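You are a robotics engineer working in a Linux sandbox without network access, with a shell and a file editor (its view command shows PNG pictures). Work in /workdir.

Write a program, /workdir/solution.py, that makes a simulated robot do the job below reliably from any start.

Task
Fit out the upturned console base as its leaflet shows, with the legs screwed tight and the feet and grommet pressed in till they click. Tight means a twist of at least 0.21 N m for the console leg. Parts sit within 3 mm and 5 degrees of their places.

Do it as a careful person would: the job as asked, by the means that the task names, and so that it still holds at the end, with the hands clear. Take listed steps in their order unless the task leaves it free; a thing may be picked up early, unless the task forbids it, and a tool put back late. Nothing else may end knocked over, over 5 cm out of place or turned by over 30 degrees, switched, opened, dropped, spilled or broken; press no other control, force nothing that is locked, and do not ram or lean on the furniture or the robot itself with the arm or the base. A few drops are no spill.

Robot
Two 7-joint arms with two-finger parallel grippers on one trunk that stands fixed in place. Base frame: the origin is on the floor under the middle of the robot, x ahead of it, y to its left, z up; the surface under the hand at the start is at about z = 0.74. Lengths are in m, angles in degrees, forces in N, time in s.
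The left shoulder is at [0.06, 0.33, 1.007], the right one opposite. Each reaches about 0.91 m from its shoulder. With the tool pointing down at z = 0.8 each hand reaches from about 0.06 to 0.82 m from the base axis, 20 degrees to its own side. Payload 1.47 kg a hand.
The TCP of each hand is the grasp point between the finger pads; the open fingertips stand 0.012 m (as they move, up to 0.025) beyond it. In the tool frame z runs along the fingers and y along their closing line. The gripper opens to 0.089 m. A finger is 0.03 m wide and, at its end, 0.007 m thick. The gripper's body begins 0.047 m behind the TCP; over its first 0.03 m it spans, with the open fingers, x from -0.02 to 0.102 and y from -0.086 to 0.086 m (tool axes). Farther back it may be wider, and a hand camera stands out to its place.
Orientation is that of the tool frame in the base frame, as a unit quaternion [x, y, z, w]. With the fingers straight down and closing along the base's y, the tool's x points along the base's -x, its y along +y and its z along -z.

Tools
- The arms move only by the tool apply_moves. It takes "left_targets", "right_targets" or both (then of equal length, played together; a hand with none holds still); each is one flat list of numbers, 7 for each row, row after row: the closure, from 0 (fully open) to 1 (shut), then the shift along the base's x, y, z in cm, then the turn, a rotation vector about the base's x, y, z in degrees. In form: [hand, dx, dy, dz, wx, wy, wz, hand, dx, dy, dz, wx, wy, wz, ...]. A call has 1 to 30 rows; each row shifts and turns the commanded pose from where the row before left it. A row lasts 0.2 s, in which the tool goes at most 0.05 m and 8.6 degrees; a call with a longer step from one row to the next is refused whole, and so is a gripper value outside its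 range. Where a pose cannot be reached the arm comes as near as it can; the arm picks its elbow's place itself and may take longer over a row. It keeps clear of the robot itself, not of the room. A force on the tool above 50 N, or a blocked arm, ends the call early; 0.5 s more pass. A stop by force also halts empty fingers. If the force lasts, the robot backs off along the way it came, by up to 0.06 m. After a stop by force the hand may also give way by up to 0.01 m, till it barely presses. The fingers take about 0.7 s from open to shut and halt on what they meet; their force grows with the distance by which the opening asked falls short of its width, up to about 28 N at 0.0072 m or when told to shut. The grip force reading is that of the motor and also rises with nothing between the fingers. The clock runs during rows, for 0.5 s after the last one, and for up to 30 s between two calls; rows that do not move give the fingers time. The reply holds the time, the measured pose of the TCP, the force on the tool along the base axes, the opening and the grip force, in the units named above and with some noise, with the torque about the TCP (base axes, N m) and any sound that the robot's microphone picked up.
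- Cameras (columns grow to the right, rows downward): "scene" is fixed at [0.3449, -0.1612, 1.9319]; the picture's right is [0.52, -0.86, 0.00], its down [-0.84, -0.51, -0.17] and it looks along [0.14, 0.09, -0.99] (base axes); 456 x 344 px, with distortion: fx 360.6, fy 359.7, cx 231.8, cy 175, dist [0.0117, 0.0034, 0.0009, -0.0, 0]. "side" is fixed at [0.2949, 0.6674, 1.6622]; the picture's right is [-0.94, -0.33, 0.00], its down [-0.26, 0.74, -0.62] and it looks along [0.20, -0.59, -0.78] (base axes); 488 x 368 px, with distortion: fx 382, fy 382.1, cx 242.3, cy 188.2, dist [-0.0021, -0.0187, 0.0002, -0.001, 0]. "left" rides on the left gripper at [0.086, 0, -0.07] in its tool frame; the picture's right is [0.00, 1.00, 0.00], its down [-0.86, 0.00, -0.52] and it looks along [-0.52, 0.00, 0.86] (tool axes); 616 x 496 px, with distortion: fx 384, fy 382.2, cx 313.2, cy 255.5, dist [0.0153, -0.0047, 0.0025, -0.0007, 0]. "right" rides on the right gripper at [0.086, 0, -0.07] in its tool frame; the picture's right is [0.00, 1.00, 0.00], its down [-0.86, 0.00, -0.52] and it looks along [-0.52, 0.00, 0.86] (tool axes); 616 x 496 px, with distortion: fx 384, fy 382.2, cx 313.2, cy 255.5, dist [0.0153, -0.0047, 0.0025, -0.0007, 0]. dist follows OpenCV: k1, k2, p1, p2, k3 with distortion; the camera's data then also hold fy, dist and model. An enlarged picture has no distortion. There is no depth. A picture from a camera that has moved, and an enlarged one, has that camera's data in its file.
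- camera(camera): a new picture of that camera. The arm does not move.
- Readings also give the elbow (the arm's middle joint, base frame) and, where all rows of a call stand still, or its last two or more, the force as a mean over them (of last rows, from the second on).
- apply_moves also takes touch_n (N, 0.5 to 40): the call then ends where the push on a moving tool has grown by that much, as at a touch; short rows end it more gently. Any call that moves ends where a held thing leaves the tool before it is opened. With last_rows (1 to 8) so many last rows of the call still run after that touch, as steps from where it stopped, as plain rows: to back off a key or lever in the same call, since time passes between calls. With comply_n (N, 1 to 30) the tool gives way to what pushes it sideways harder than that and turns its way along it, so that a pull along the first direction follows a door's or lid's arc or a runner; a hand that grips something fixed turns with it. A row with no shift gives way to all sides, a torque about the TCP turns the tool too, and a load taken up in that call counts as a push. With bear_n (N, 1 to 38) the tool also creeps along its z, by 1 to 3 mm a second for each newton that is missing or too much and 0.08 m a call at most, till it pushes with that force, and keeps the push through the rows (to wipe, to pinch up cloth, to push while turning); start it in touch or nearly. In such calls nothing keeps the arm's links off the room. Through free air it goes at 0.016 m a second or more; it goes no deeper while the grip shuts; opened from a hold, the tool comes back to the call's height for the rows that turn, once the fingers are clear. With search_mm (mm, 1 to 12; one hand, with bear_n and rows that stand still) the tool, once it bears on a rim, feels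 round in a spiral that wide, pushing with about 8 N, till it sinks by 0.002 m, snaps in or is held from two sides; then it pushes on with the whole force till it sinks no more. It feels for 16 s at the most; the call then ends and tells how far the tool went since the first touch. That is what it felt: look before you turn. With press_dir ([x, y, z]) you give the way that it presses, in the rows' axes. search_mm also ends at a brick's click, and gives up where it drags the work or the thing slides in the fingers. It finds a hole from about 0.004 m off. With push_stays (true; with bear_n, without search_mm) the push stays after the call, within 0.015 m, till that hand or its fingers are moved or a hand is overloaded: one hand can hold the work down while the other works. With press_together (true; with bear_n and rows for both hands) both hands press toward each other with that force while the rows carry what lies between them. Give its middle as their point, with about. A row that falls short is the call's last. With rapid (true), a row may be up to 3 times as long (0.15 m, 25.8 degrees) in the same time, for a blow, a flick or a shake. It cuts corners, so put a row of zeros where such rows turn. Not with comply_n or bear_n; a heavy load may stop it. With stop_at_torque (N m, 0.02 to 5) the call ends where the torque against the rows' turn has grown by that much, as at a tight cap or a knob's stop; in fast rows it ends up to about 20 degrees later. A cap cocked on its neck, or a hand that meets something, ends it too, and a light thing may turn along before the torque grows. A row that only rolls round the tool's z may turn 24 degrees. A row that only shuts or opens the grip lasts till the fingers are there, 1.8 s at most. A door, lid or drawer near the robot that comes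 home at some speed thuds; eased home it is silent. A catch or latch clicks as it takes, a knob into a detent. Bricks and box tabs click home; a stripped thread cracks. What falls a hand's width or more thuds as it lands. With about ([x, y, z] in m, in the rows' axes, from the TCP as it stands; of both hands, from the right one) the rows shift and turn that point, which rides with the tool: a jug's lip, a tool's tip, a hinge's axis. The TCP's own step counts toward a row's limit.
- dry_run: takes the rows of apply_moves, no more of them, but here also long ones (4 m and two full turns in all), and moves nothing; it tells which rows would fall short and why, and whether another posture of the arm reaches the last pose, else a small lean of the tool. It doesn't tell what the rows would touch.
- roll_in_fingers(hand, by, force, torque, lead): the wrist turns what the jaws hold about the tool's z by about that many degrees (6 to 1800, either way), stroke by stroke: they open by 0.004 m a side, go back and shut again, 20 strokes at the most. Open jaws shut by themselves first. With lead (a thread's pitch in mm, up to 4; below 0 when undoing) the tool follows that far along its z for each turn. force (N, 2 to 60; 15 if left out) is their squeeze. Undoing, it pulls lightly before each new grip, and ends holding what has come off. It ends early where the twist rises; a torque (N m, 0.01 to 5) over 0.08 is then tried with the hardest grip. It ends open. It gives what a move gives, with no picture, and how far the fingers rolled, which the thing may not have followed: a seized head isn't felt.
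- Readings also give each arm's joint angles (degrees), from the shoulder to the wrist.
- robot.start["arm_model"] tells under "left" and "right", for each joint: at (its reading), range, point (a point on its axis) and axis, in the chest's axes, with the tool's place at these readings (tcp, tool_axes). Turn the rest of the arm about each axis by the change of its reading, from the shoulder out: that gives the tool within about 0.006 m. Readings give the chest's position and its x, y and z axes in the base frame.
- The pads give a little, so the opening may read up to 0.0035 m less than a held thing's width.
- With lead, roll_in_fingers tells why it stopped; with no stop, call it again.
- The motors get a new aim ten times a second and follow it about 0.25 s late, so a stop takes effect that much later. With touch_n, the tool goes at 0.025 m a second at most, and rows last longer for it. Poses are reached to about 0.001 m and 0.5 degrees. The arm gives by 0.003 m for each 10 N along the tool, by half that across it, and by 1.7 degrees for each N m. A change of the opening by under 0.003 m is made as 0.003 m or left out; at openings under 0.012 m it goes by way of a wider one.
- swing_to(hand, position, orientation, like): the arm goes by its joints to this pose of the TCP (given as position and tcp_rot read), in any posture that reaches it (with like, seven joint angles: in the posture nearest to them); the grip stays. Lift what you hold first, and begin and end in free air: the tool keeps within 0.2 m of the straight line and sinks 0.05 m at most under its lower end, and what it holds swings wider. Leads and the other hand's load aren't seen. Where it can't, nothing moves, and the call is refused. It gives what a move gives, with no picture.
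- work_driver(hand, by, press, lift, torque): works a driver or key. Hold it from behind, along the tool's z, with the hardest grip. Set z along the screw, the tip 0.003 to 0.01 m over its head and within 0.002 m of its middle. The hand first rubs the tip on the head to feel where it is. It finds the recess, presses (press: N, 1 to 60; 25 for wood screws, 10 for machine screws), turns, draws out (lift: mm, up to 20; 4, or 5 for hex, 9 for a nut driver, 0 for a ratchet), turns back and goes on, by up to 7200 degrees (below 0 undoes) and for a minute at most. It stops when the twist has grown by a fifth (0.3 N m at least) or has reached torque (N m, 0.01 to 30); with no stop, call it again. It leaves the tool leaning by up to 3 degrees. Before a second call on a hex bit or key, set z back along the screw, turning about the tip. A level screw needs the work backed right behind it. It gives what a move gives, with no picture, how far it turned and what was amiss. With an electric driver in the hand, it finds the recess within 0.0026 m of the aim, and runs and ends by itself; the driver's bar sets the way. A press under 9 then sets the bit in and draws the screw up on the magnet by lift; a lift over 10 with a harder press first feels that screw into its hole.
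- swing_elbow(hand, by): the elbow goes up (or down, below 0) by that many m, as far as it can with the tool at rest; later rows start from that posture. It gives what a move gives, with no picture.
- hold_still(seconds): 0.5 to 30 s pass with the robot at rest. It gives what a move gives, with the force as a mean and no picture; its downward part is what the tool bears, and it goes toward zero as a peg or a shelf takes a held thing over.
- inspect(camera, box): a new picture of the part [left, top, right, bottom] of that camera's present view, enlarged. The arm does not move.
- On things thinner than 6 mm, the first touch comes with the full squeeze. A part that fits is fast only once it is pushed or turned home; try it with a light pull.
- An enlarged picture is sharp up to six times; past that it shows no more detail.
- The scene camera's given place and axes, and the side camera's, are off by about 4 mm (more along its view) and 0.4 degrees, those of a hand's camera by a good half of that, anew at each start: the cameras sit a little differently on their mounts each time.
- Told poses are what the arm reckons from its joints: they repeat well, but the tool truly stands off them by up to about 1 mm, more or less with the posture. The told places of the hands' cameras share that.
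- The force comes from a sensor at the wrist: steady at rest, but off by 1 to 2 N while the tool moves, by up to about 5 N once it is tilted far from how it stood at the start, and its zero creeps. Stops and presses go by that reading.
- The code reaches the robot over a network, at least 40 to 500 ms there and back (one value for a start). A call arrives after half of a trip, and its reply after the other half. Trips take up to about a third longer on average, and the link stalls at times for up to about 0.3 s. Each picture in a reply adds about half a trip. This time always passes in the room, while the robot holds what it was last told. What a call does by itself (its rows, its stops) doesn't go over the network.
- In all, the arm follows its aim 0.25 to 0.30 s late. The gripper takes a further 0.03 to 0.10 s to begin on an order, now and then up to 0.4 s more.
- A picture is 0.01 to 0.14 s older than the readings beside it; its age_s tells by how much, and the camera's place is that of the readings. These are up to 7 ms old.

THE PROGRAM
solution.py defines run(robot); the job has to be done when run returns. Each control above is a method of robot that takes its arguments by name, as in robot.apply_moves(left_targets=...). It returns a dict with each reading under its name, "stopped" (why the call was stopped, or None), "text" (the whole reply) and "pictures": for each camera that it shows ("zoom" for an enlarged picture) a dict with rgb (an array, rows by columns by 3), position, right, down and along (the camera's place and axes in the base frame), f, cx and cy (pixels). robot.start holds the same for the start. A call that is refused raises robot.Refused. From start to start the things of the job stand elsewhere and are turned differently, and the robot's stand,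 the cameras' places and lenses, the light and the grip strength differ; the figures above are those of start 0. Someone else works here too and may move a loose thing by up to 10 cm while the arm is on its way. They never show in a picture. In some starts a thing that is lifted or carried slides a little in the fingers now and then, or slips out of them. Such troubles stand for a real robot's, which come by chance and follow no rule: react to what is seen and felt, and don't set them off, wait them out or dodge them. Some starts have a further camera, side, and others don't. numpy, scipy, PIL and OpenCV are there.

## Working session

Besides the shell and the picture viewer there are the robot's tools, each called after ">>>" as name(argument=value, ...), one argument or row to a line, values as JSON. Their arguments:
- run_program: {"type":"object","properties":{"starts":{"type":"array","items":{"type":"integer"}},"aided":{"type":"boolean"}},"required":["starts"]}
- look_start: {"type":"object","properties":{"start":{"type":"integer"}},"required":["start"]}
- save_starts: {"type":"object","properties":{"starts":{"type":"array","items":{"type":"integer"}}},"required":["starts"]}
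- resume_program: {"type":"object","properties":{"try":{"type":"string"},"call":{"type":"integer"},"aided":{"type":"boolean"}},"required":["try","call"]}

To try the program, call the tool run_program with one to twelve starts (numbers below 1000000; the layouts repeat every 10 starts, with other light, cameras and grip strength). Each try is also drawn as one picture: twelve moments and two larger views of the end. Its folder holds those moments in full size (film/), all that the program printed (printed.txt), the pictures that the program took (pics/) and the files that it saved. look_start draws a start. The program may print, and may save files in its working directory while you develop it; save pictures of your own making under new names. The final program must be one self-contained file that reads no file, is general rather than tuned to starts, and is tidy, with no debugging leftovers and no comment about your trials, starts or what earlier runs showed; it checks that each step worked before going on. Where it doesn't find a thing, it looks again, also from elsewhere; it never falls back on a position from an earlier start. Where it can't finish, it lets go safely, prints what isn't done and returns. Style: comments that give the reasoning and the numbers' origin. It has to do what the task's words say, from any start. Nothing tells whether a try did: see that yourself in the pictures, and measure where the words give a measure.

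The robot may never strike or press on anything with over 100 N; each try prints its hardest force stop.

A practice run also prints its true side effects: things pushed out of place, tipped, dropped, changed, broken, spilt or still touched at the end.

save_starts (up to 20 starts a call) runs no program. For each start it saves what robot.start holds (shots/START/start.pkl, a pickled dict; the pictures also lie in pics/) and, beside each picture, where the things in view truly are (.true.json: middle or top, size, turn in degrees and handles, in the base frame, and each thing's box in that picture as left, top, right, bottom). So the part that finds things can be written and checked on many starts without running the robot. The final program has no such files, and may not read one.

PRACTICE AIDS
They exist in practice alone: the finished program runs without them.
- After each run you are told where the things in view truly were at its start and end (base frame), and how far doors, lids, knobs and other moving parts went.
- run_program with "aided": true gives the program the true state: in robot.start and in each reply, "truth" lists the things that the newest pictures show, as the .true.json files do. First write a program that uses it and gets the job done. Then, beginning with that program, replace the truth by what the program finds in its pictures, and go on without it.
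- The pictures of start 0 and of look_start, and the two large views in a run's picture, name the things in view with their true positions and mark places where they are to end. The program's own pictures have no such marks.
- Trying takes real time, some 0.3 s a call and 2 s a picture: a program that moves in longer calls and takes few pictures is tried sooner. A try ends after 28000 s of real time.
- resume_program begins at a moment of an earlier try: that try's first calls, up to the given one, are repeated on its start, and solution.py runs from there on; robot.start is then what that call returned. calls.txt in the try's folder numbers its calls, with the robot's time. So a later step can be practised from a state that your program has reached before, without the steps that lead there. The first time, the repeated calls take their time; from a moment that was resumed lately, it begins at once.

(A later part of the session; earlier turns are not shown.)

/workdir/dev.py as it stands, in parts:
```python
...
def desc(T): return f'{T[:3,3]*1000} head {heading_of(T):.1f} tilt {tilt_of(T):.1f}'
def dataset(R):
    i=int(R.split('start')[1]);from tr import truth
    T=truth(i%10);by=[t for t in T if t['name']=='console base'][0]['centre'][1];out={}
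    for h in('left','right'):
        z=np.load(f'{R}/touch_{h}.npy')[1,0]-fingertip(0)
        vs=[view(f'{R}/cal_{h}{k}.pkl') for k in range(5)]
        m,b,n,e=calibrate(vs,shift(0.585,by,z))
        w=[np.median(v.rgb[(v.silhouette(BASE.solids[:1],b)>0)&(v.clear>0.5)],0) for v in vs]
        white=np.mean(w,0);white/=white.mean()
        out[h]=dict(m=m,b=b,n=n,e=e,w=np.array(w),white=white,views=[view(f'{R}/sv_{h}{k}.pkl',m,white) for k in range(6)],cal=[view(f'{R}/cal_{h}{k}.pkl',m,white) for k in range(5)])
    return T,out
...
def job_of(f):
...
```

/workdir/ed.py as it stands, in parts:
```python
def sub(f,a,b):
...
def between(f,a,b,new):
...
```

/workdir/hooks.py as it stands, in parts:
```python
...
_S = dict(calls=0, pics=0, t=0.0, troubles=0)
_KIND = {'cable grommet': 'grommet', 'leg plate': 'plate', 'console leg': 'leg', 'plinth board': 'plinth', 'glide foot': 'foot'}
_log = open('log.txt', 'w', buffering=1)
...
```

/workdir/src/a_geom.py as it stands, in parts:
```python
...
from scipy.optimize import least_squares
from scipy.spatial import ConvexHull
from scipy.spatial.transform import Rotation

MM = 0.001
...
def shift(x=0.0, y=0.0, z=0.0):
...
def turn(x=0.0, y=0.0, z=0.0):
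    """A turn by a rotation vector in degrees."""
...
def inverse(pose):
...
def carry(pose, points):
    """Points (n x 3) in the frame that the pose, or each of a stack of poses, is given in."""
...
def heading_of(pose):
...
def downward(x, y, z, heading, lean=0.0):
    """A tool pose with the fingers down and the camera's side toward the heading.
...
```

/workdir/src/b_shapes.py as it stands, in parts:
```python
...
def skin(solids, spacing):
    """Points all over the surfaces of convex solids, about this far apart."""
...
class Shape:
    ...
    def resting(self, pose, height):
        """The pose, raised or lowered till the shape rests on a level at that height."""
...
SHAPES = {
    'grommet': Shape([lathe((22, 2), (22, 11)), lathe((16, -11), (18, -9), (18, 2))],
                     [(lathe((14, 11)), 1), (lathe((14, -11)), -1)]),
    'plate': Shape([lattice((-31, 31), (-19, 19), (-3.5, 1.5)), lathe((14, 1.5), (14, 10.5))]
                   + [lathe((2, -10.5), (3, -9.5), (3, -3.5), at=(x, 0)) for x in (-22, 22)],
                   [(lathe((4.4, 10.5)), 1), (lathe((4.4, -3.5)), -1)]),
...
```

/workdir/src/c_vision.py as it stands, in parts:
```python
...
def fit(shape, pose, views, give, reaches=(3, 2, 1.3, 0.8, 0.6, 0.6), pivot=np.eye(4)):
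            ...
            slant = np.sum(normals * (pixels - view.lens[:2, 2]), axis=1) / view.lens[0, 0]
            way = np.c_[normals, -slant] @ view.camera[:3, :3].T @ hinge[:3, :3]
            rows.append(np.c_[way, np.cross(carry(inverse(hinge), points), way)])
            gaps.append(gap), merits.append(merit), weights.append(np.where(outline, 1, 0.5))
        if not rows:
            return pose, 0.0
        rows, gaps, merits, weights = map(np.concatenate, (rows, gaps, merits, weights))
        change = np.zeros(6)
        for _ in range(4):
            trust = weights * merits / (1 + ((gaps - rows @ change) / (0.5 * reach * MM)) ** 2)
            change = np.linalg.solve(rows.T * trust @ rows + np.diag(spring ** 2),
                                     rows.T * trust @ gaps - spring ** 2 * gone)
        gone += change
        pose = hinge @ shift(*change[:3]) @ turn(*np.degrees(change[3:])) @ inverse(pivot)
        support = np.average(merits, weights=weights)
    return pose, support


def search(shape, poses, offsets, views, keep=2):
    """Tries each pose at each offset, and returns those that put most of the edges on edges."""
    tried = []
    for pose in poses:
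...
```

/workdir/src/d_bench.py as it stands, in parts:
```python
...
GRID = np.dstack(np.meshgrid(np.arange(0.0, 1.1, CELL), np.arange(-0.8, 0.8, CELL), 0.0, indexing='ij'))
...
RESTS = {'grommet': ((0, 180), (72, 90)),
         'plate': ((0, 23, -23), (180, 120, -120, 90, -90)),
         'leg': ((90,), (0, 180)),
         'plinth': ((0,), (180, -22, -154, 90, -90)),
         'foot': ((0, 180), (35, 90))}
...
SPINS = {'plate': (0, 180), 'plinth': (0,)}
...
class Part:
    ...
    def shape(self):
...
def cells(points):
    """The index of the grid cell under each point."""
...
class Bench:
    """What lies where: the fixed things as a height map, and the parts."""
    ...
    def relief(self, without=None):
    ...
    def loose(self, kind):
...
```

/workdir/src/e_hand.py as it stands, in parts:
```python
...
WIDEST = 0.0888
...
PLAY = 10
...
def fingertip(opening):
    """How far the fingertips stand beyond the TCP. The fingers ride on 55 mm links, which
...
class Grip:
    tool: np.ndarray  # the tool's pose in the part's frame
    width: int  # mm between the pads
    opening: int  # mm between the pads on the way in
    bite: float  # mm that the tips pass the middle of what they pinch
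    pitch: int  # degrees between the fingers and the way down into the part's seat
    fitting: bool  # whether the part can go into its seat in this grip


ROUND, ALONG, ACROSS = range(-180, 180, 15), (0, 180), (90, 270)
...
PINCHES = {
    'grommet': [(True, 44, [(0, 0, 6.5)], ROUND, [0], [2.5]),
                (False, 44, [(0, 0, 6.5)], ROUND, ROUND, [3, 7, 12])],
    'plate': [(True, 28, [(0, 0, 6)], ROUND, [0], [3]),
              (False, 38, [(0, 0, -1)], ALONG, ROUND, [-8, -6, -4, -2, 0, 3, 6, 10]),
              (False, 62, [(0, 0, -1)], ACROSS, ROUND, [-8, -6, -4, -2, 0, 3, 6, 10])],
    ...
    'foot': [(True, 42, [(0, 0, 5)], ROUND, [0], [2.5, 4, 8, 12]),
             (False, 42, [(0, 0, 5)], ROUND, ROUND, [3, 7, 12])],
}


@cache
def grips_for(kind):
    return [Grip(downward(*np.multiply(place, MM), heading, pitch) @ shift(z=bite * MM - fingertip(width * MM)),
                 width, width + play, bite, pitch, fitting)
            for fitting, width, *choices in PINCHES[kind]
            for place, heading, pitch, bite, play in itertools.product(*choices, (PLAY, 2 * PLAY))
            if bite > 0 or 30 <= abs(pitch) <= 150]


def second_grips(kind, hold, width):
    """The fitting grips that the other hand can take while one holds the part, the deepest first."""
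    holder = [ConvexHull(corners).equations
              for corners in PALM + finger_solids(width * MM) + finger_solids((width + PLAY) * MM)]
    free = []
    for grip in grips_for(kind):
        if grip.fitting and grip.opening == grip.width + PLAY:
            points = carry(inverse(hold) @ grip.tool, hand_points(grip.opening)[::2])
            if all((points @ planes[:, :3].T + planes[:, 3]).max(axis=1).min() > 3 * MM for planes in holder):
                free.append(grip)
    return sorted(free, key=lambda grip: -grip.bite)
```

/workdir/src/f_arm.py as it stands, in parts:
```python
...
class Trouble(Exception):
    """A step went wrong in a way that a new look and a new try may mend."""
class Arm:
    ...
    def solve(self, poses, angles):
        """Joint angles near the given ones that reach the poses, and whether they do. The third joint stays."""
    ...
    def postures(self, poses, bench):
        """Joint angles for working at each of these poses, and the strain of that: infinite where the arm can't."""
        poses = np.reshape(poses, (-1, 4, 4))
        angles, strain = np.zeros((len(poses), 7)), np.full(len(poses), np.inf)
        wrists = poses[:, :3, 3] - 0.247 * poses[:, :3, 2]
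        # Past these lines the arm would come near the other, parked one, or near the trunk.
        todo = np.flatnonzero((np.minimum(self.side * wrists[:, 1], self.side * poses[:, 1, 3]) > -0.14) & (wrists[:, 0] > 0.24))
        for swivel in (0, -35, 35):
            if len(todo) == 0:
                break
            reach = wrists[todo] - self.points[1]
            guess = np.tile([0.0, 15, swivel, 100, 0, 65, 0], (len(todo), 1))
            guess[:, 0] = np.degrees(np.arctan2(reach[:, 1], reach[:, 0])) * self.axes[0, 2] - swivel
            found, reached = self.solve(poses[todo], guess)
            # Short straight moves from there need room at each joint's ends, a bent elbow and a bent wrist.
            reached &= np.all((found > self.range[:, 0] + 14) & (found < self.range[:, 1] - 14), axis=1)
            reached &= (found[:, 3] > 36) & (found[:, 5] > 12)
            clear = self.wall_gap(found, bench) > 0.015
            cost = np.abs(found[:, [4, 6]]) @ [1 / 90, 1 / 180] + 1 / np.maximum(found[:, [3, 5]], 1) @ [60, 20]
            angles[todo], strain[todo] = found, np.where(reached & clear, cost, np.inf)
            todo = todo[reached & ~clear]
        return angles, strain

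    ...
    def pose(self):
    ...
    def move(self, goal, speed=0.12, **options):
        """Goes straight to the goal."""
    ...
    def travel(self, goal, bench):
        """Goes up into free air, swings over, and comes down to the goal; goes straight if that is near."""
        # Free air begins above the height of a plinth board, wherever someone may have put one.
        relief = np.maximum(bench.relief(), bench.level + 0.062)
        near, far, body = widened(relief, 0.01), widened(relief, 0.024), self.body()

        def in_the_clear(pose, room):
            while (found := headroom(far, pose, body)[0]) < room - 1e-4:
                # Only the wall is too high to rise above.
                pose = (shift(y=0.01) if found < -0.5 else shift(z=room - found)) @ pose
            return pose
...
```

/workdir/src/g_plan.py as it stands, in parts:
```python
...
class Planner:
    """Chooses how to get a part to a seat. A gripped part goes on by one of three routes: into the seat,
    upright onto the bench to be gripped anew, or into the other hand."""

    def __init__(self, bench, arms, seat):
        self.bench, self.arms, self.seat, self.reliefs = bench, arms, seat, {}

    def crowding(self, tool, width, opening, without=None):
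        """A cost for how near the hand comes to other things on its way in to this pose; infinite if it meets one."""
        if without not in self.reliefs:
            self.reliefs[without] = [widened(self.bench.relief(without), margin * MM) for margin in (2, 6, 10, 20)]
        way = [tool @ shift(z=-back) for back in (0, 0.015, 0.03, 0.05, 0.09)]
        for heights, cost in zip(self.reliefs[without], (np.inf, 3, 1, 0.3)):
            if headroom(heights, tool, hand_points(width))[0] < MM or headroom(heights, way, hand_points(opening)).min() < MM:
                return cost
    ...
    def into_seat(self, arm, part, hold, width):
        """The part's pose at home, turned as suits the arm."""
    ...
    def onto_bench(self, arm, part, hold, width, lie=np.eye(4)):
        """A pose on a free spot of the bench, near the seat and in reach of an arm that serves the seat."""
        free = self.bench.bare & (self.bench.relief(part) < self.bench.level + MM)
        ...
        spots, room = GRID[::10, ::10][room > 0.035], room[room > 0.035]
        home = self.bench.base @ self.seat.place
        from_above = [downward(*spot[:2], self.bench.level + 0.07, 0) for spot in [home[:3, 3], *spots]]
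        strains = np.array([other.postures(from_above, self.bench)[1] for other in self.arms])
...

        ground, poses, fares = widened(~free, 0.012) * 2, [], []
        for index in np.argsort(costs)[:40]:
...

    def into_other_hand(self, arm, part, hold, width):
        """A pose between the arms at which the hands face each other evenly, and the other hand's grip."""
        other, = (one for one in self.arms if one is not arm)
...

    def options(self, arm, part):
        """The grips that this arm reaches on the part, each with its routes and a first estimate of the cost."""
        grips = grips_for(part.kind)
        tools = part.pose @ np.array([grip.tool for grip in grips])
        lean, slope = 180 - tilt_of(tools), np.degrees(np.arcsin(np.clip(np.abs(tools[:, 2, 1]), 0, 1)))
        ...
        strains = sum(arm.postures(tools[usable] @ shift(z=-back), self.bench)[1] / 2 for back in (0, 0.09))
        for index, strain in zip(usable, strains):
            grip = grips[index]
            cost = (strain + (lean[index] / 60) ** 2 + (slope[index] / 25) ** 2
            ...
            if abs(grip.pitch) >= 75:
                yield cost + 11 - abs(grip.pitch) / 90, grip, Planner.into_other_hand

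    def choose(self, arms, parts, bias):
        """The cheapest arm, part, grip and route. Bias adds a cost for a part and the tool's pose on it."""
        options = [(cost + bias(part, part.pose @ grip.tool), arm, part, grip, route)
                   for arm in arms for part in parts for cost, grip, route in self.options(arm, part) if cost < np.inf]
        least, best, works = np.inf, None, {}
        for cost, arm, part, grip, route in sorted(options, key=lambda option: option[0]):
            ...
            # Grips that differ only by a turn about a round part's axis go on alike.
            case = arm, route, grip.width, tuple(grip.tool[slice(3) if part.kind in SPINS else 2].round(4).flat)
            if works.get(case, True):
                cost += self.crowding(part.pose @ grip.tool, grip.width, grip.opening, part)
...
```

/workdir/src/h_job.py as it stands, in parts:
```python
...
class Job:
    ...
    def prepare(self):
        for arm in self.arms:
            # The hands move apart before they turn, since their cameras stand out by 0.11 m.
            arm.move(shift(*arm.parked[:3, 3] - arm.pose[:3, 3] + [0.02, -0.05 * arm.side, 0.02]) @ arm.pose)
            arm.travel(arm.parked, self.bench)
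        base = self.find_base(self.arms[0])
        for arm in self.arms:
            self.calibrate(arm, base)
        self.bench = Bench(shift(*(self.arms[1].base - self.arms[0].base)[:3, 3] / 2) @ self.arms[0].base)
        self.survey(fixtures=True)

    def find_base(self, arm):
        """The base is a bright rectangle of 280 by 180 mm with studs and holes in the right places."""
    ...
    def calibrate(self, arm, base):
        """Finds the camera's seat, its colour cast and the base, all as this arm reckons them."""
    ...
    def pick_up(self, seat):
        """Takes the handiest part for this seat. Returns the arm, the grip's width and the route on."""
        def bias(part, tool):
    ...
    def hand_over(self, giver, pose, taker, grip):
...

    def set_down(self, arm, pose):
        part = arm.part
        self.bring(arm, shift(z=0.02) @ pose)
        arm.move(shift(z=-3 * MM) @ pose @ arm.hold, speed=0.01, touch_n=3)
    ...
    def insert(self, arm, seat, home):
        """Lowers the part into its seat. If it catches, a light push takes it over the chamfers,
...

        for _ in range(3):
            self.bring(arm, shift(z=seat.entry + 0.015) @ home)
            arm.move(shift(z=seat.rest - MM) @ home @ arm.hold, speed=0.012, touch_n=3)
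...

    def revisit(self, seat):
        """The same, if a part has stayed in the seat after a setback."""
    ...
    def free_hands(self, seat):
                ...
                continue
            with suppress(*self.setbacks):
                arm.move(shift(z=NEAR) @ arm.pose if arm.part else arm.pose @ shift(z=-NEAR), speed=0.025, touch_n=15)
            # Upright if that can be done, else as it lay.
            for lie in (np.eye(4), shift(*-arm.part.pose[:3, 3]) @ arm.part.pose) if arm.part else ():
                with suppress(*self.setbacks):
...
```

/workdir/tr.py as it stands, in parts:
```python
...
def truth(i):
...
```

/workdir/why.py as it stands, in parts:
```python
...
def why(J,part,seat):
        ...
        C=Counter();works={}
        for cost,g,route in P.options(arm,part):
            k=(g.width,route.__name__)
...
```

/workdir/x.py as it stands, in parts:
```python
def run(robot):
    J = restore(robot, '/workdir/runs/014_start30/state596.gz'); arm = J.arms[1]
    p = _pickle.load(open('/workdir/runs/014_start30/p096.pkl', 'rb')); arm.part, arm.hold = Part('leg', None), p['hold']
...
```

```bash
cd /workdir && python - <<'E'
from dev import *
J=job_of('runs/016_start46/state375.gz');a=J.arms[0];print(a.range.tolist())
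p=J.bench.loose('plate')[0];g=grips_for('plate')[24]
for back in (0,0.045,0.09):
    T=p.pose@g.tool@shift(z=-back)
    print(a.solve(T[None],[[0,15,0,100,0,65,0]]),T[:3,3]-0.247*T[:3,2])
for x in (0.25,0.3,0.35,0.4):
    print(x,a.solve(downward(x,0.33,0.77,0)[None],[[0,15,0,100,0,65,0]]))
from tr import truth
P=[t['centre'] for i in range(10) for t in truth(i) if t['name'] in('cable grommet','leg plate','console leg','glide foot')]
P=np.array(P);print(P.min(0),P.max(0))
B=J.bench;print(GRID[B.open][:,:2].min(0),GRID[B.open][:,:2].max(0))
by=[[t for t in truth(i) if t['name']=='console base'][0]['centre'][1] for i in range(10)];print(by)
im=np.full((1000,1600,3),255,np.uint8)
col={'cable grommet':(0,0,200),'leg plate':(0,0,0),'console leg':(0,160,200),'glide foot':(200,100,0),'plinth board':(0,150,0)}
for i in range(10):
    for t in truth(i):
        if t['name'] in col:
            c=t['centre'];q=(int(800-(c[1]-by[i])*1400),int(1300-c[0]*1400));cv2.circle(im,q,10,col[t['name']],2);cv2.putText(im,f"{i}:{t['tilt']:.0f}",(q[0]+8,q[1]),0,0.4,col[t['name']])
for x in np.arange(0.3,0.9,0.1): cv2.line(im,(0,int(1300-x*1400)),(1600,int(1300-x*1400)),(200,200,200));cv2.putText(im,f'{x:.1f}',(0,int(1300-x*1400)),0,0.5,(0,0,0))
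cv2.imwrite('v/a.png',im)
E
```

```text
[[-175.0, 175.0], [-116.0, 118.0], [-175.0, 175.0], [-3.0, 181.0], [-175.0, 175.0], [-95.0, 178.0], [-175.0, 175.0]]
(array([[ 16.04,   4.33,   0.  , 152.43,  73.4 ,  11.5 , -18.05]]), array([ True])) [0.37 0.31 1.01]
(array([[ 11.6 ,  -7.86,   0.  , 158.67,  51.5 ,  16.05,   0.38]]), array([ True])) [0.36 0.33 1.05]
(array([[  6.34, -19.54,   0.  , 161.45,  36.1 ,  24.53,  12.07]]), array([ True])) [0.35 0.34 1.09]
0.25 (array([[  0.01, -33.7 ,   0.  , 184.93,  -0.  ,  28.78,   0.01]]), array([False]))
0.3 (array([[  0.01, -18.19,   0.  , 175.13,   0.  ,  23.07,   0.01]]), array([ True]))
0.35 (array([[  0.  ,  -7.82,   0.  , 165.51,   0.  ,  22.32,   0.01]]), array([ True]))
0.4 (array([[  0.  ,   0.54,   0.  , 155.76,   0.  ,  23.7 ,   0.01]]), array([ True]))
[ 0.32 -0.48  0.75] [0.88 0.32 0.77]
[ 0.19 -0.49] [0.91 0.54]
[-0.02, -0.12, -0.12, -0.02, -0.02, -0.02, 0.03, -0.02, -0.02, -0.02]
```

View /workdir/v/a.png

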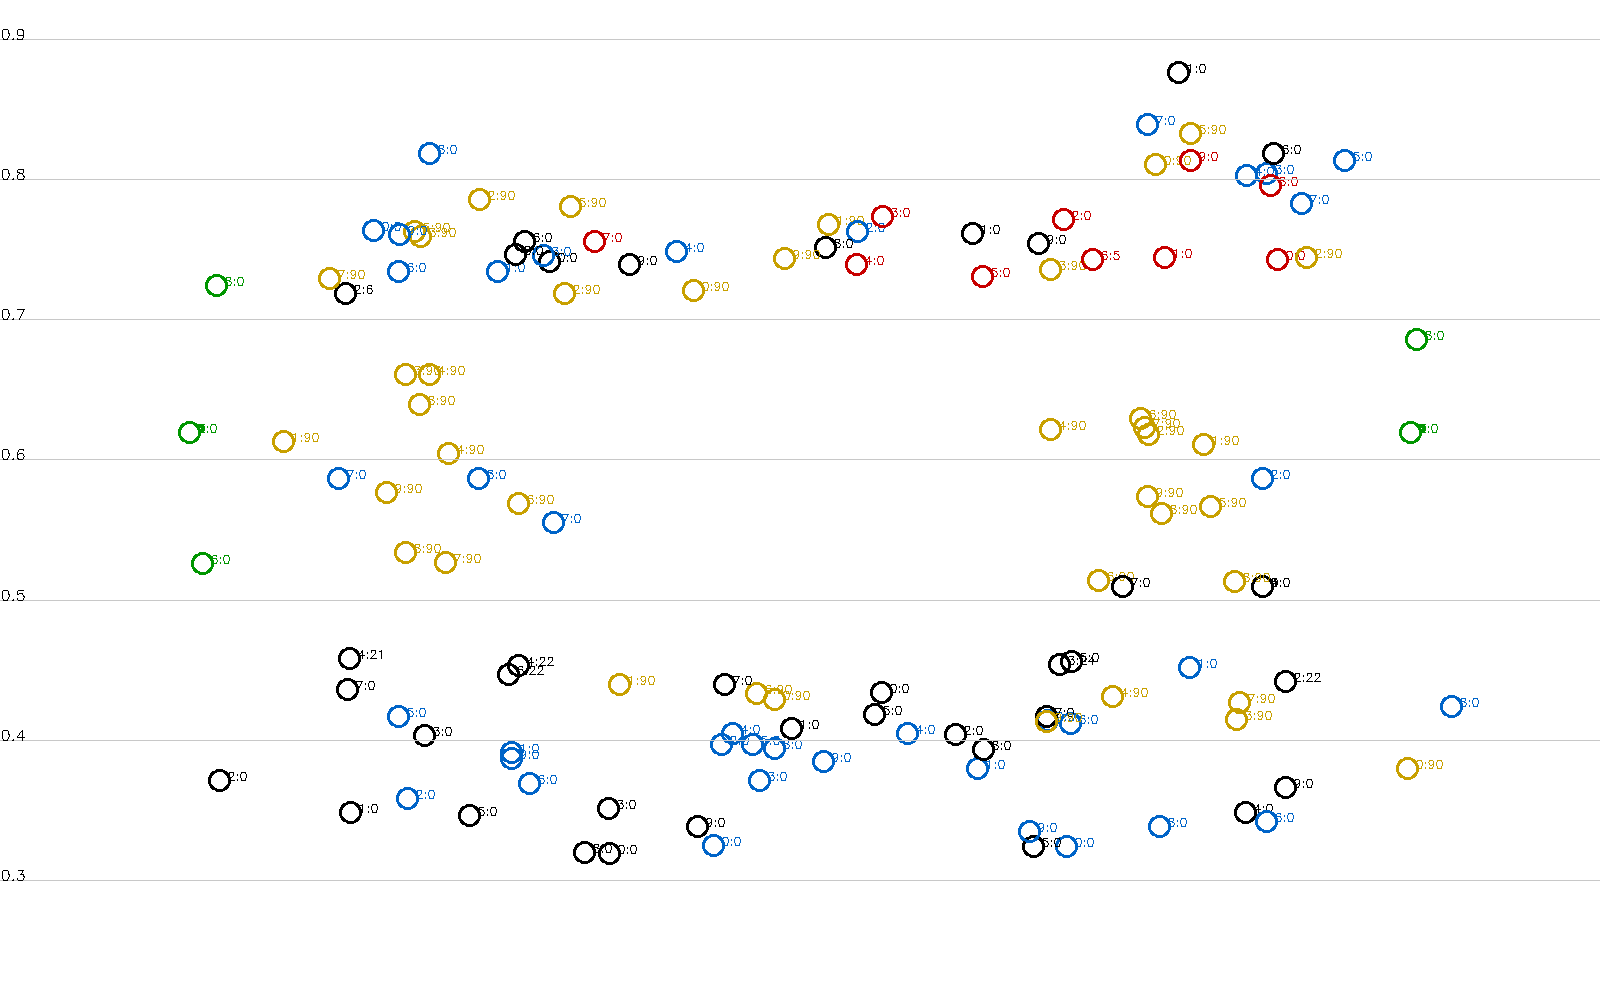

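```bash
cd /workdir && cat ed.py && python - <<'E'
from ed import *
sub('h','''        for arm in self.arms:
            # The hands move apart before they turn, since their cameras stand out by 0.11 m.
            arm.move(shift(*arm.parked[:3, 3] - arm.pose[:3, 3] + [0.02, -0.05 * arm.side, 0.02]) @ arm.pose)
            arm.travel(arm.parked, self.bench)
        base = self.find_base(self.arms[0])
        for arm in self.arms:
            self.calibrate(arm, base)
        self.bench = Bench(shift(*(self.arms[1].base - self.arms[0].base)[:3, 3] / 2) @ self.arms[0].base)
''','''        left, right = self.arms
        # The left hand moves away before it turns, since the cameras stand out by 0.11 m.
        left.move(shift(*[0.42, 0.28, 1.07] - left.pose[:3, 3]) @ left.pose)
        left.travel(left.parked, self.bench)
        # The right forearm may begin next to a wall. It swings clear if the hand turns well out in front.
        right.travel(downward(0.48, -0.22, 1.07, 0), self.bench)
        right.travel(right.parked, self.bench)
        base = self.find_base(left)
        for arm in self.arms:
            self.calibrate(arm, base)
        self.bench = Bench(shift(*(right.base - left.base)[:3, 3] / 2) @ left.base)
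''')
sub('f','(found[:, 5] > 12)','(found[:, 5] > 9)')
sub('e','''                (False, 44, [(0, 0, 6.5)], ROUND, ROUND, [3, 7, 12])],''','''                (False, 44, [(0, 0, 6.5)], ROUND, ROUND, [3, 7, 12]),
                (False, 36, [(0, 0, -4)], ROUND, [180], [4]),
                (False, 36, [(0, 0, -4)], ROUND, [-165, 165], [1])],''')
sub('e','''             (False, 42, [(0, 0, 5)], ROUND, ROUND, [3, 7, 12])],
}
''','''             (False, 42, [(0, 0, 5)], ROUND, ROUND, [3, 7, 12]),
             (False, 16, [(0, 0, -6)], ROUND, [180], [3])],
}
# The round kinds can also be pinched end to end, when they have rolled up against something.
LENGTHS = {'grommet': 22, 'leg': 60, 'foot': 22}
''')
between('e','def grips_for(kind):','def second_grips','''def grips_for(kind):
    pinches = [(downward(*np.multiply(place, MM), heading, pitch), width, bite, pitch, fitting)
               for fitting, width, *choices in PINCHES[kind]
               for place, heading, pitch, bite in itertools.product(*choices) if bite > 0 or 30 <= abs(pitch) <= 150]
    if kind in LENGTHS:
        pinches += [(downward(0, 0, 0, heading, 90) @ turn(z=roll), LENGTHS[kind], bite, 90, False)
                    for heading, roll, bite in itertools.product(ROUND, ACROSS, (-6, 0, 7))]
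    return [Grip(tips @ shift(z=bite * MM - fingertip(width * MM)), width, width + play, bite, pitch, fitting)
            for tips, width, bite, pitch, fitting in pinches for play in (PLAY, 2 * PLAY)]


''')
E
grep -n "def second_grips" -B3 -A3 src/e_hand.py; cat p1.py
```

```text
def sub(f,a,b):
    f=f if '.' in f else __import__('glob').glob(f'/workdir/src/{f}_*.py')[0]
    s=open(f).read(); assert s.count(a)==1,(f,a,s.count(a)); open(f,'w').write(s.replace(a,b))
def between(f,a,b,new):
    f=f if '.' in f else __import__('glob').glob(f'/workdir/src/{f}_*.py')[0]
    s=open(f).read(); assert s.count(a)==1,(f,a,s.count(a)); i=s.index(a); j=s.index(b,i) if b else len(s); open(f,'w').write(s[:i]+new+s[j:])
86-            for tips, width, bite, pitch, fitting in pinches for play in (PLAY, 2 * PLAY)]
87-
88-
89:def second_grips(kind, hold, width):
90-    """The fitting grips that the other hand can take while one holds the part, the deepest first."""
91-    holder = [ConvexHull(corners).equations
92-              for corners in PALM + finger_solids(width * MM) + finger_solids((width + PLAY) * MM)]
# offline planner walk-through
import dev
from dev import *
class FakeRobot:
    def __init__(s,i): s.start=ld(f'shots/{i%10}/start.pkl')
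def bench_of(R):
    b=ld(f'runs/006_start{R}/bench.pk');B=Bench(b['base']);B.fixed,B.bare,B.open=b['fixed'],b['bare'],b['open']
    B.wall=GRID[0,(B.fixed[0]>1.5).sum(),1];B.parts=[Part(k,p) for k,p in b['parts']]
    for p in B.parts: B.settle(p)
    r=FakeRobot(int(R));arms=[Arm(r,'left'),Arm(r,'right')]
    for a in arms: a.base=B.base
    return B,arms
if __name__=='__main__':
  for R in sys.argv[1:]:
    B,arms=bench_of(R);print('==',R);log=[];dev.LOG=lambda *a: log.append(a)
    for seat in leaflet_seats():
        for k in range(4):
            t0=time.time();P=Planner(B,arms,seat)
            try: arm,part,grip,route=P.choose(arms,B.loose(seat.kind),lambda p,t:-2*abs(p.pose[1,3]))
            except Trouble as e: print('TROUBLE',seat,e,[desc(p.pose) for p in B.loose(seat.kind)]);break
            plan=route(P,arm,part,grip.tool,grip.width);n=route.__name__;x=''
            if n=='into_other_hand':
                pose,arm,grip=plan;x=f'meet z {pose[2,3]:.2f} bite {grip.bite}';plan=P.into_seat(arm,part,grip.tool,grip.width);n='into_seat'
                if plan is None: plan=P.onto_bench(arm,part,grip.tool,grip.width);n='onto_bench'
            if n=='onto_bench': x+=f' spot {plan[:2,3]}'
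            if x or float(log[-1][5][5:])>2.5 or time.time()-t0>3: print(*log[-1][1:],x,f'{time.time()-t0:.1f}s')
            part.pose=plan
            if n=='into_seat': part.fitted=True;break
```

```bash
cd /workdir && python - <<'E'
from ed import *
sub('g','''    """Chooses how to get a part to a seat. A gripped part goes on by one of three routes: into the seat,
    upright onto the bench to be gripped anew, or into the other hand."""

    def __init__(self, bench, arms, seat):
        self.bench, self.arms, self.seat, self.reliefs = bench, arms, seat, {}
''','''    """Chooses how to get a part to a seat. A gripped part goes on by one of four routes: into the seat, upright
    onto the bench to be gripped anew, into the other hand, or, out of a tight corner, just aside."""

    def __init__(self, bench, arms, seat):
        self.bench, self.arms, self.seat, self.reliefs = bench, arms, seat, {}
        self.home = (bench.base @ seat.place)[:3, 3]
        self.strains = {arm: self.strain_over(arm, [self.home])[0] for arm in arms}

    def strain_over(self, arm, spots):
        """The arm's strain when it works on each of these spots from above."""
        return arm.postures([downward(*spot[:2], self.bench.level + 0.07, 0) for spot in spots], self.bench)[1]
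''')
between('g','        home = self.bench.base @ self.seat.place\n        from_above','        ground, poses, fares','''        strains = {one: self.strain_over(one, spots) for one in self.arms}
        costs = np.min([self.strains[one] + strains[one] for one in self.arms], axis=0) / 2 + strains[arm] / 4
        costs += 4 * np.linalg.norm(spots[:, :2] - self.home[:2], axis=1) - 40 * np.minimum(room, 0.07)

''')
sub('g','''    def into_other_hand(self, arm, part, hold, width):''','''    def aside(self, arm, part, hold, width):
        """The same, with the part lying as it lay."""
        return self.onto_bench(arm, part, hold, width, shift(*-part.pose[:3, 3]) @ part.pose)

    def into_other_hand(self, arm, part, hold, width):''')
sub('g','''        for index, strain in zip(usable, strains):
            grip = grips[index]''','''        # If the other arm doesn't serve the seat, it has to stand the part on the bench first.
        detour = 4 * sum(strain == np.inf for other, strain in self.strains.items() if other is not arm)
        for index, strain in zip(usable, strains):
            grip = grips[index]''')
sub('g','''                yield cost + 11 - abs(grip.pitch) / 90, grip, Planner.into_other_hand
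''','''                yield cost + 11 + detour - abs(grip.pitch) / 90, grip, Planner.into_other_hand
            yield cost + 20, grip, Planner.aside
''')
sub('g','''            case = arm, route, grip.width, tuple(grip.tool[slice(3) if part.kind in SPINS else 2].round(4).flat)
''','''            alike = grip.tool[slice(3) if part.kind in SPINS else 2].round(4).flat
            case = arm, route, grip.width, grip.bite, *((part, grip) if route is Planner.aside else alike)
''')
between('h','        for _ in range(3):\n            arm, width, route = self.pick_up','    def revisit','''        for _ in range(4):
            arm, width, route = self.pick_up(seat)
            planner = Planner(self.bench, self.arms, seat)
            if route is Planner.into_other_hand and (meeting := planner.into_other_hand(arm, arm.part, arm.hold, width)):
                self.hand_over(arm, *meeting)
                arm, width, route = meeting[1], meeting[2].width, Planner.into_seat
            if route is Planner.into_seat and (home := planner.into_seat(arm, arm.part, arm.hold, width)) is not None:
                self.insert(arm, seat, home)
                return arm, home
            self.set_down(arm, seat)
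        raise Trouble(f'no grip on the {seat.kind} leads to its seat')

''')
sub('h','''    def set_down(self, arm, pose):
        part = arm.part
''','''    def set_down(self, arm, seat):
        """Puts the part on a free spot of the bench: upright if that can be done, else as it lay."""
        part, planner = arm.part, Planner(self.bench, self.arms, seat)
        for route in (planner.onto_bench, planner.aside):
            if (pose := route(arm, part, arm.hold, round(arm.opening / MM))) is not None:
                break
        else:
            raise Trouble(f'there is no free spot for the {part.kind}')
''')
between('h','            # Upright if that can be done, else as it lay.\n','            with suppress(*self.setbacks):\n                if arm.part:\n                    arm.move(shift(z=self.bench.level','''            with suppress(*self.setbacks):
                if arm.part:
                    self.set_down(arm, seat)
''')
E
cat > mc.py <<'E'
# Monte Carlo of the planner: mc.py SEED N [kinds]
import dev
from dev import *
dev.LOG=lambda *a: None
rng=np.random.default_rng(int(sys.argv[1]))
files=[sorted(glob.glob(f'runs/{R}/state*.gz'),key=lambda f:int(f.split('state')[1][:-3]))[k] for R,k in
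 [('014_start30',0),('016_start41',0),('016_start42',0),('016_start43',1),('016_start44',0),('016_start45',0),('016_start46',0),('016_start47',1),('016_start48',0),('016_start49',1)]]
def fits(B,rel,sh,T):
    P=carry(T,sh.surface);return (P[:,2]-rel[cells(P)]).min()>-0.6*MM and B.open[cells(P)].all()
def walk(J,part,seat):
    B,out=J.bench,[]
    for k in range(4):
        P=Planner(B,J.arms,seat)
        try: arm,part,grip,route=P.choose(J.arms,[part],lambda p,t:0)
        except Trouble as e: return out+['FAIL']
        plan=route(P,arm,part,grip.tool,grip.width);n=route.__name__;out.append(f'{n}{grip.width}')
        if n=='into_other_hand':
            pose,arm,grip=plan;plan=P.into_seat(arm,part,grip.tool,grip.width);n='into_seat'
            if plan is None: plan=P.onto_bench(arm,part,grip.tool,grip.width);n='onto_bench';out.append('+bench')
            if plan is None: return out+['FAIL']
        if n=='into_seat': return out
        part.pose=plan
    return out+['FAIL']
if __name__=='__main__':
  stat=Counter();fails=[]
  for n in range(int(sys.argv[2])):
    f=files[rng.integers(10)];J=job_of(f);B=J.bench
    kind=rng.choice(sys.argv[3:] or ['grommet','plate','plate','leg','leg','foot'])
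    seats=[s for s in J.seats if s.kind==kind];seat=seats[rng.integers(len(seats))]
    B.parts=[p for p in B.parts if p.kind!='grommet']
    for s in J.seats[:J.seats.index(seat)+1]:
        if B.loose(s.kind): B.parts.remove(B.loose(s.kind)[0])
        if s is not seat: B.parts.append(Part(s.kind,B.base@s.place,True))
    rel=B.relief();sh=SHAPES[kind]
    tilt=rng.choice(RESTS[kind][int(rng.random()<0.25)])
    while True:
        T=shift(rng.uniform(0.28,0.87),B.base[1,3]+rng.uniform(-0.47,0.47))@turn(z=rng.uniform(0,360))@turn(x=tilt)
        h=rel[cells(T[:3,3])]
        T=sh.resting(T,h)
        if h==B.fixed[cells(T[:3,3])] and h<0.775 and fits(B,rel,sh,T): break
    if rng.random()<0.5:
        a=rng.uniform(0,6.3);d=shift(2*MM*np.cos(a),2*MM*np.sin(a))
        if kind=='leg' and tilt==90: d=shift(*T[:3,0]*2*MM)
        for k in range(40):
            if not fits(B,rel,sh,d@T) or T[0,3]<0.28 or rel[cells((d@T)[:3,3])]!=h: break
            T=d@T
    part=Part(kind,T);B.parts.append(part);t0=time.time();out=walk(J,part,seat)
    stat[kind,int(tilt),'FAIL' if out[-1]=='FAIL' else 'aside' if 'aside' in out[0] else 'ok']+=1
    if out[-1]=='FAIL' or time.time()-t0>15: print(n,f[9:16],seat,desc(T),out,f'{time.time()-t0:.0f}s',flush=True);part.pose=T;fails.append((f,B.parts,J.seats.index(seat)))
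  print(sorted(stat.items()))
  pickle.dump([(f,[(p.kind,p.pose,p.fitted) for p in P],s) for f,P,s in fails],open(f'v/fails{sys.argv[1]}.pk','wb'))
E
export OMP_NUM_THREADS=1 OPENBLAS_NUM_THREADS=1; (timeout 560 python mc.py 1 200 > v/mc1.txt 2>&1 & timeout 560 python mc.py 2 200 > v/mc2.txt 2>&1; wait); cat v/mc1.txt v/mc2.txt | sed 's/np.str_//g' | cut -c1-1500
```

```text
7 start41 far right plate [868.08 237.29 757.42] head 169.9 tilt 120.0 ['FAIL'] 0s
15 start41 near left foot [727.97 -29.06 751.04] head -29.6 tilt 180.0 ['FAIL'] 0s
19 start45 near left plate [ 860.23 -194.28  750.59] head -90.6 tilt 23.0 ['FAIL'] 0s
57 start42 far right plate [ 865.51 -550.36  750.79] head -62.5 tilt 23.0 ['FAIL'] 0s
64 start48 far right plate [ 854.58 -270.18  750.69] head 58.6 tilt 23.0 ['FAIL'] 0s
82 start48 near right foot [ 294.01 -481.7   751.04] head 117.7 tilt 180.0 ['FAIL'] 0s
111 start44 far left leg [863.67 329.32 755.99] head -68.8 tilt 90.0 ['FAIL'] 0s
129 start41 far left plate [879.69 299.27 750.69] head 160.6 tilt 23.0 ['FAIL'] 0s
139 start30 near left plate [ 846.78 -354.55  759.04] head -162.4 tilt 90.0 ['FAIL'] 0s
162 start41 near left foot [777.45 -96.37 751.04] head 142.0 tilt 180.0 ['FAIL'] 0s
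179 start46 near left foot [709.02 198.03 750.74] head 63.7 tilt 0.0 ['FAIL'] 0s
[((('foot'), 0, 'FAIL'), 1), ((('foot'), 0, 'ok'), 10), ((('foot'), 35, 'ok'), 7), ((('foot'), 90, 'ok'), 6), ((('foot'), 180, 'FAIL'), 3), ((('foot'), 180, 'ok'), 8), ((('grommet'), 0, 'ok'), 13), ((('grommet'), 72, 'ok'), 3), ((('grommet'), 90, 'ok'), 2), ((('grommet'), 180, 'ok'), 10), ((('leg'), 0, 'ok'), 7), ((('leg'), 90, 'FAIL'), 1), ((('leg'), 90, 'ok'), 45), ((('leg'), 180, 'ok'), 10), ((('plate'), -120, 'ok'), 2), ((('plate'), -23, 'FAIL'), 1), ((('plate'), -23, 'ok'), 18), ((('plate'), 0, 'ok'), 25), ((('plate'), 23, 'FAIL'), 3), ((('plate'), 23, 'ok'), 15), ((('plate'), 90, 'FAIL'), 1), ((('plate'), 90, 'ok'), 1), ((('plate'), 120, 'FAIL'), 1), ((('plate'), 120, 'ok'), 4), ((('plate'), 180, 'ok'), 3)]
13 start44 near right plate [ 850.94 -448.96  750.64] head -42.2 tilt 23.0 ['FAIL'] 0s
27 start43 near left plate [ 414.54 -502.43  759.39] head -88.0 tilt 90.0 ['FAIL'] 0s
37 start46 far left foot [713.4  157.24 752.77] head 163.5 tilt 35.0 ['FAIL'] 0s
72 start46 far left foot [ 887.98 -222.69  750.74] head 92.0 tilt 180.0 ['FAIL'] 0s
73 start49 far right plate [ 808.67 -467.16  750.64] head -129.1 tilt 0.0 ['FAIL'] 0s
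88 start48 far left foot [279.   224.53 751.04] head 121.5 tilt 180.0 ['FAIL'] 0s
89 start47 near right plate [870.64 322.37 750.59] head 145.3 tilt 23.0 ['FAIL'] 0s
91 start46 near right plate [ 821.93 -301.65  750.39] head 178.2 tilt 23.0 ['FAIL'] 0s
92 start42 far right foot [ 840.75 -472.16  751.14] head -30.1 tilt 180.0 ['FAIL'] 0s
94 start44 near right foot [532.42  24.28 783.02] head -72.3 tilt 35.0 ['FAIL'] 0s
106 start48 near right plate [796.5  301.52 750.69] head -176.7 tilt 23.0 ['FAIL'] 0s
109 start30 far left plate [ 869.74 -479.14  750.69] head 169.0 tilt 23.0 ['FAIL'] 0s
112 start42 grommet [ 865.6  -334.42  751.14] head -179.9 tilt 180.0 ['FAIL'] 0s
113 start49 far right plate [ 859.71 -500.79  750.79] head -27.0 tilt 23.0 ['FAIL'] 0s
128 start30 near right plate [ 364.03 -227.29  750.69] head 62.8 tilt 23.0 ['FAIL'] 0s
135 start47 far left plate [ 419.75 -503.12  750.59] head -90.5 tilt 23.0 ['FAIL'] 0s
174 start42 near right plate [ 791.67 -434.09  750.79] head -42.3 tilt 23.0 ['FAIL'] 0s
[((('foot'), 0, 'ok'), 9), ((('foot'), 35, 'FAIL'), 2), ((('foot'), 35, 'ok'), 2), ((('foot'), 90, 'ok'), 7), ((('foot'), 180, 'FAIL'), 3), ((('foot'), 180, 'ok'), 15), ((('grommet'), 0, 'ok'), 13), ((('grommet'), 72, 'ok'), 6), ((('grommet'), 90, 'ok'), 9), ((('grommet'), 180, 'FAIL'), 1), ((('grommet'), 180, 'ok'), 10), ((('leg'), 0, 'ok'), 13), ((('leg'), 90, 'ok'), 47), ((('leg'), 180, 'ok'), 4), ((('plate'), -120, 'ok'), 4), ((('plate'), -90, 'ok'), 3), ((('plate'), -23, 'FAIL'), 6), ((('plate'), -23, 'ok'), 5), ((('plate'), 0, 'FAIL'), 1), ((('plate'), 0, 'ok'), 15), ((('plate'), 23, 'FAIL'), 3), ((('plate'), 23, 'ok'), 12), ((('plate'), 90, 'FAIL'), 1), ((('plate'), 90, 'ok'), 5), ((('plate'), 120, 'ok'), 2), ((('plate'), 180, 'ok'), 2)]
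```

```bash
cd /workdir && python - <<'E'
from ed import *
sub('e','''# The round kinds can also be pinched end to end, when they have rolled up against something.
LENGTHS = {'grommet': 22, 'leg': 60, 'foot': 22}
''','')
between('e','def grips_for(kind):','def second_grips','''def grips_for(kind):
    return [Grip(downward(*np.multiply(place, MM), heading, pitch) @ shift(z=bite * MM - fingertip(width * MM)),
                 width, width + play, bite, pitch, fitting)
            for fitting, width, *choices in PINCHES[kind]
            for place, heading, pitch, bite, play in itertools.product(*choices, (PLAY, 2 * PLAY))
            if bite > 0 or 30 <= abs(pitch) <= 150]


def rough_grips(part):
    """Level pinches on whatever the part offers as it lies, with no regard to its faces. Friction holds
    it as long as the two places that the pads touch are about opposite, here within 25 degrees."""
    points = carry(part.pose, skin(part.shape.solids, 2 * MM))
    for heading, lean, bite in itertools.product(ROUND, (0, 20, 35, 50), (-6, -3, 0, 4, 8)):
        tips = downward(*part.pose[:3, 3], heading_of(part.pose) + heading, lean) @ shift(z=bite * MM)
        x, y, z = carry(inverse(tips), points).T / MM
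        between, near = ((np.abs(x) < 15 + margin) & (z < margin) for margin in (-2, 2))
        if not between.any() or np.ptp(y[near]) > min(np.ptp(y[between]) + 2, WIDEST / MM - PLAY):
            continue
        low, high = y[between].min(), y[between].max()
        one, other = (np.c_[x, z][between & (np.abs(y - pad) < 0.3)] for pad in (low, high))
        if cdist(one, other).min() < 0.47 * (high - low):
            width = round(high - low)
            tool = tips @ shift(0, (low + high) / 2 * MM, -fingertip(width * MM))
            yield Grip(inverse(part.pose) @ tool, width, width + PLAY, bite, None, False)


''')
sub('a','from scipy.spatial import ConvexHull\n','from scipy.spatial import ConvexHull\nfrom scipy.spatial.distance import cdist\n')
sub('e',"pitch: int  # degrees between the fingers and the way down into the part's seat","pitch: float  # degrees between the fingers and the way down into the part's seat; NaN for a rough grip")
sub('e','bite, None, False)','bite, np.nan, False)')
sub('g','''    def options(self, arm, part):
        """The grips that this arm reaches on the part, each with its routes and a first estimate of the cost."""
        grips = grips_for(part.kind)
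''','''    def options(self, arm, part, grips):
        """The grips that this arm reaches on the part, each with its routes and a first estimate of the cost."""
''')
sub('g','''        options = [(cost + bias(part, part.pose @ grip.tool), arm, part, grip, route)
                   for arm in arms for part in parts for cost, grip, route in self.options(arm, part) if cost < np.inf]
''','''        grips = {part: grips_for(part.kind) + list(rough_grips(part)) for part in parts}
        options = [(cost + bias(part, part.pose @ grip.tool), arm, part, grip, route) for arm in arms for part in parts
                   for cost, grip, route in self.options(arm, part, grips[part]) if cost < np.inf]
''')
sub('why.py','P.options(arm,part)','P.options(arm,part,grips_for(part.kind)+list(rough_grips(part)))')
E
cat > t8.py <<'E'
import dev
from dev import *
for f,kind in (('016_start42/state701','leg'),('016_start46/state375','plate'),('016_start47/state246','grommet'),('016_start47/state246','plinth')):
    J=job_of(f'runs/{f}.gz');seat=[s for s in J.seats if s.kind==kind][-1]
    t0=time.time();n=len(list(rough_grips(J.bench.loose(kind)[0])));t1=time.time()
    Planner(J.bench,J.arms,seat).choose(J.arms,J.bench.loose(kind),lambda p,t:0);print(n,t1-t0,time.time()-t1)
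E
python t8.py; export OMP_NUM_THREADS=1 OPENBLAS_NUM_THREADS=1; (timeout 560 python mc.py 1 200 > v/mc1.txt 2>&1 & timeout 560 python mc.py 2 200 > v/mc2.txt 2>&1; wait); cat v/mc1.txt v/mc2.txt | sed 's/np.str_//g' | grep -v '^\[' | cut -c1-1500; cat v/mc?.txt | grep -o "[a-z]*'), [-0-9]*, 'aside'), [0-9]*"
```

```text
choose near left leg right [ 462.08 -166.56  755.84] head 176.5 tilt 90.0 aside cost 24.4 w60/70 bite-6 pitchnan lean35 slope0 h-3 3
262 0.0940554141998291 1.5692105293273926
choose near left plate left [447.88 238.2  751.87] head 37.6 tilt 22.6 into_seat cost 2.2 w28/48 bite3 pitch0 lean23 slope21 h24 4
198 0.06071829795837402 0.2901041507720947
choose grommet right [455.94 -31.25 751.79] head -46.0 tilt 180.0 into_other_hand cost 12.1 w36/56 bite4 pitch180 lean0 slope0 h-1 1
308 0.07605552673339844 0.6812648773193359
choose near plinth left [619.94 442.24 774.79] head -180.0 tilt 0.0 into_seat cost -1.2 w12/32 bite14 pitch0 lean0 slope0 h0 1
40 0.188826322555542 0.5202085971832275
15 start41 near left foot [727.97 -29.06 751.04] head -29.6 tilt 180.0 ['FAIL'] 0s
19 start45 near left plate [ 860.23 -194.28  750.59] head -90.6 tilt 23.0 ['FAIL'] 0s
64 start48 far right plate [ 854.58 -270.18  750.69] head 58.6 tilt 23.0 ['FAIL'] 0s
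179 start46 near left foot [709.02 198.03 750.74] head 63.7 tilt 0.0 ['FAIL'] 0s
94 start44 near right foot [532.42  24.28 783.02] head -72.3 tilt 35.0 ['FAIL'] 1s
foot'), 180, 'aside'), 2
grommet'), 90, 'aside'), 1
leg'), 90, 'aside'), 3
plate'), 23, 'aside'), 2
plate'), 90, 'aside'), 1
plate'), 120, 'aside'), 1
foot'), 35, 'aside'), 1
foot'), 90, 'aside'), 1
foot'), 180, 'aside'), 3
grommet'), 180, 'aside'), 1
plate'), -23, 'aside'), 6
plate'), 0, 'aside'), 1
plate'), 23, 'aside'), 3
plate'), 90, 'aside'), 1
```

```bash
cd /workdir && cat > t9.py <<'E'
import sys;kind,tilt=sys.argv[1],int(sys.argv[2]);sys.argv=['',0]
from mc import *
for f in (files[0],files[1]):
    J=job_of(f);B=J.bench;seat=[s for s in J.seats if s.kind==kind][-1]
    fitted=[Part(s.kind,B.base@s.place,True) for s in J.seats[:J.seats.index(seat)]]
    print(kind,tilt,B.base[1,3])
    for x in (0.79,0.77,0.75,0.73,0.716):
        row=''
        for y in np.arange(0.24,-0.25,-0.04):
            T=SHAPES[kind].resting(shift(x,B.base[1,3]+y)@turn(z=rng.uniform(0,360))@turn(x=tilt),B.level)
            B.parts=list(fitted)
            if not fits(B,B.relief(),SHAPES[kind],T): row+=' ';continue
            p=Part(kind,T);B.parts.append(p);o=walk(J,p,seat)
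            row+='X' if o[-1]=='FAIL' else {'into_s':'.','onto_b':'b','into_o':'h'}.get(o[0][:6],'a')
        print(x,row,sep='\t')
E
export OMP_NUM_THREADS=1; (python t9.py foot 0; python t9.py plate 0 )> v/1.txt & (python t9.py leg 90;python t9.py grommet 0) > v/2.txt; wait; paste v/1.txt v/2.txt
```

```text
foot 0 -0.01989222269426958	leg 90 -0.01989222269426958
0.79	bbbbbbbbbbbb 	0.79	  hh         
0.77	bbbbbbbbbbbb 	0.77	hhhbbhhhhbh  
0.75	..bbbbbbbb.. 	0.75	hhbbhhhbbhh  
0.73	....Xbbb.... 	0.73	hbhbhhhhhhbh 
0.716	.....XX..... 	0.716	             
foot 0 -0.12022478846524348	leg 90 -0.12022478846524348
0.79	bbbbbbbbbbbb 	0.79	  b     bh b 
0.77	bbbbbbbbbb.. 	0.77	bhbhbbhbbbhh 
0.75	bbbbbbb..... 	0.75	bhhbbhbbhhhh 
0.73	.bbbbb...... 	0.73	hbhbhbhbhbh  
0.716	..bXX....... 	0.716	  a  a       
plate 0 -0.01989222269426958	grommet 0 -0.01989222269426958
0.79	bb     b     	0.79	bbbbbbbbbbbb 
0.77	bbbbbbbbbbb  	0.77	bbbbbbbbbbbb 
0.75	..bbbbbbbb.  	0.75	..bbbbbbbb.. 
0.73	....a  b...  	0.73	....bbbb.... 
0.716	  .          	0.716	.....bb..... 
plate 0 -0.12022478846524348	grommet 0 -0.12022478846524348
0.79	             	0.79	bbbbbbbbbbbb 
0.77	bbbbbbbbbbb  	0.77	bbbbbbbbbbb. 
0.75	bbbbbbb....  	0.75	bbbbbbb..... 
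0.73	.bbbbb...... 	0.73	.bbbbb...... 
0.716	       ..    	0.716	..bbb....... 
```

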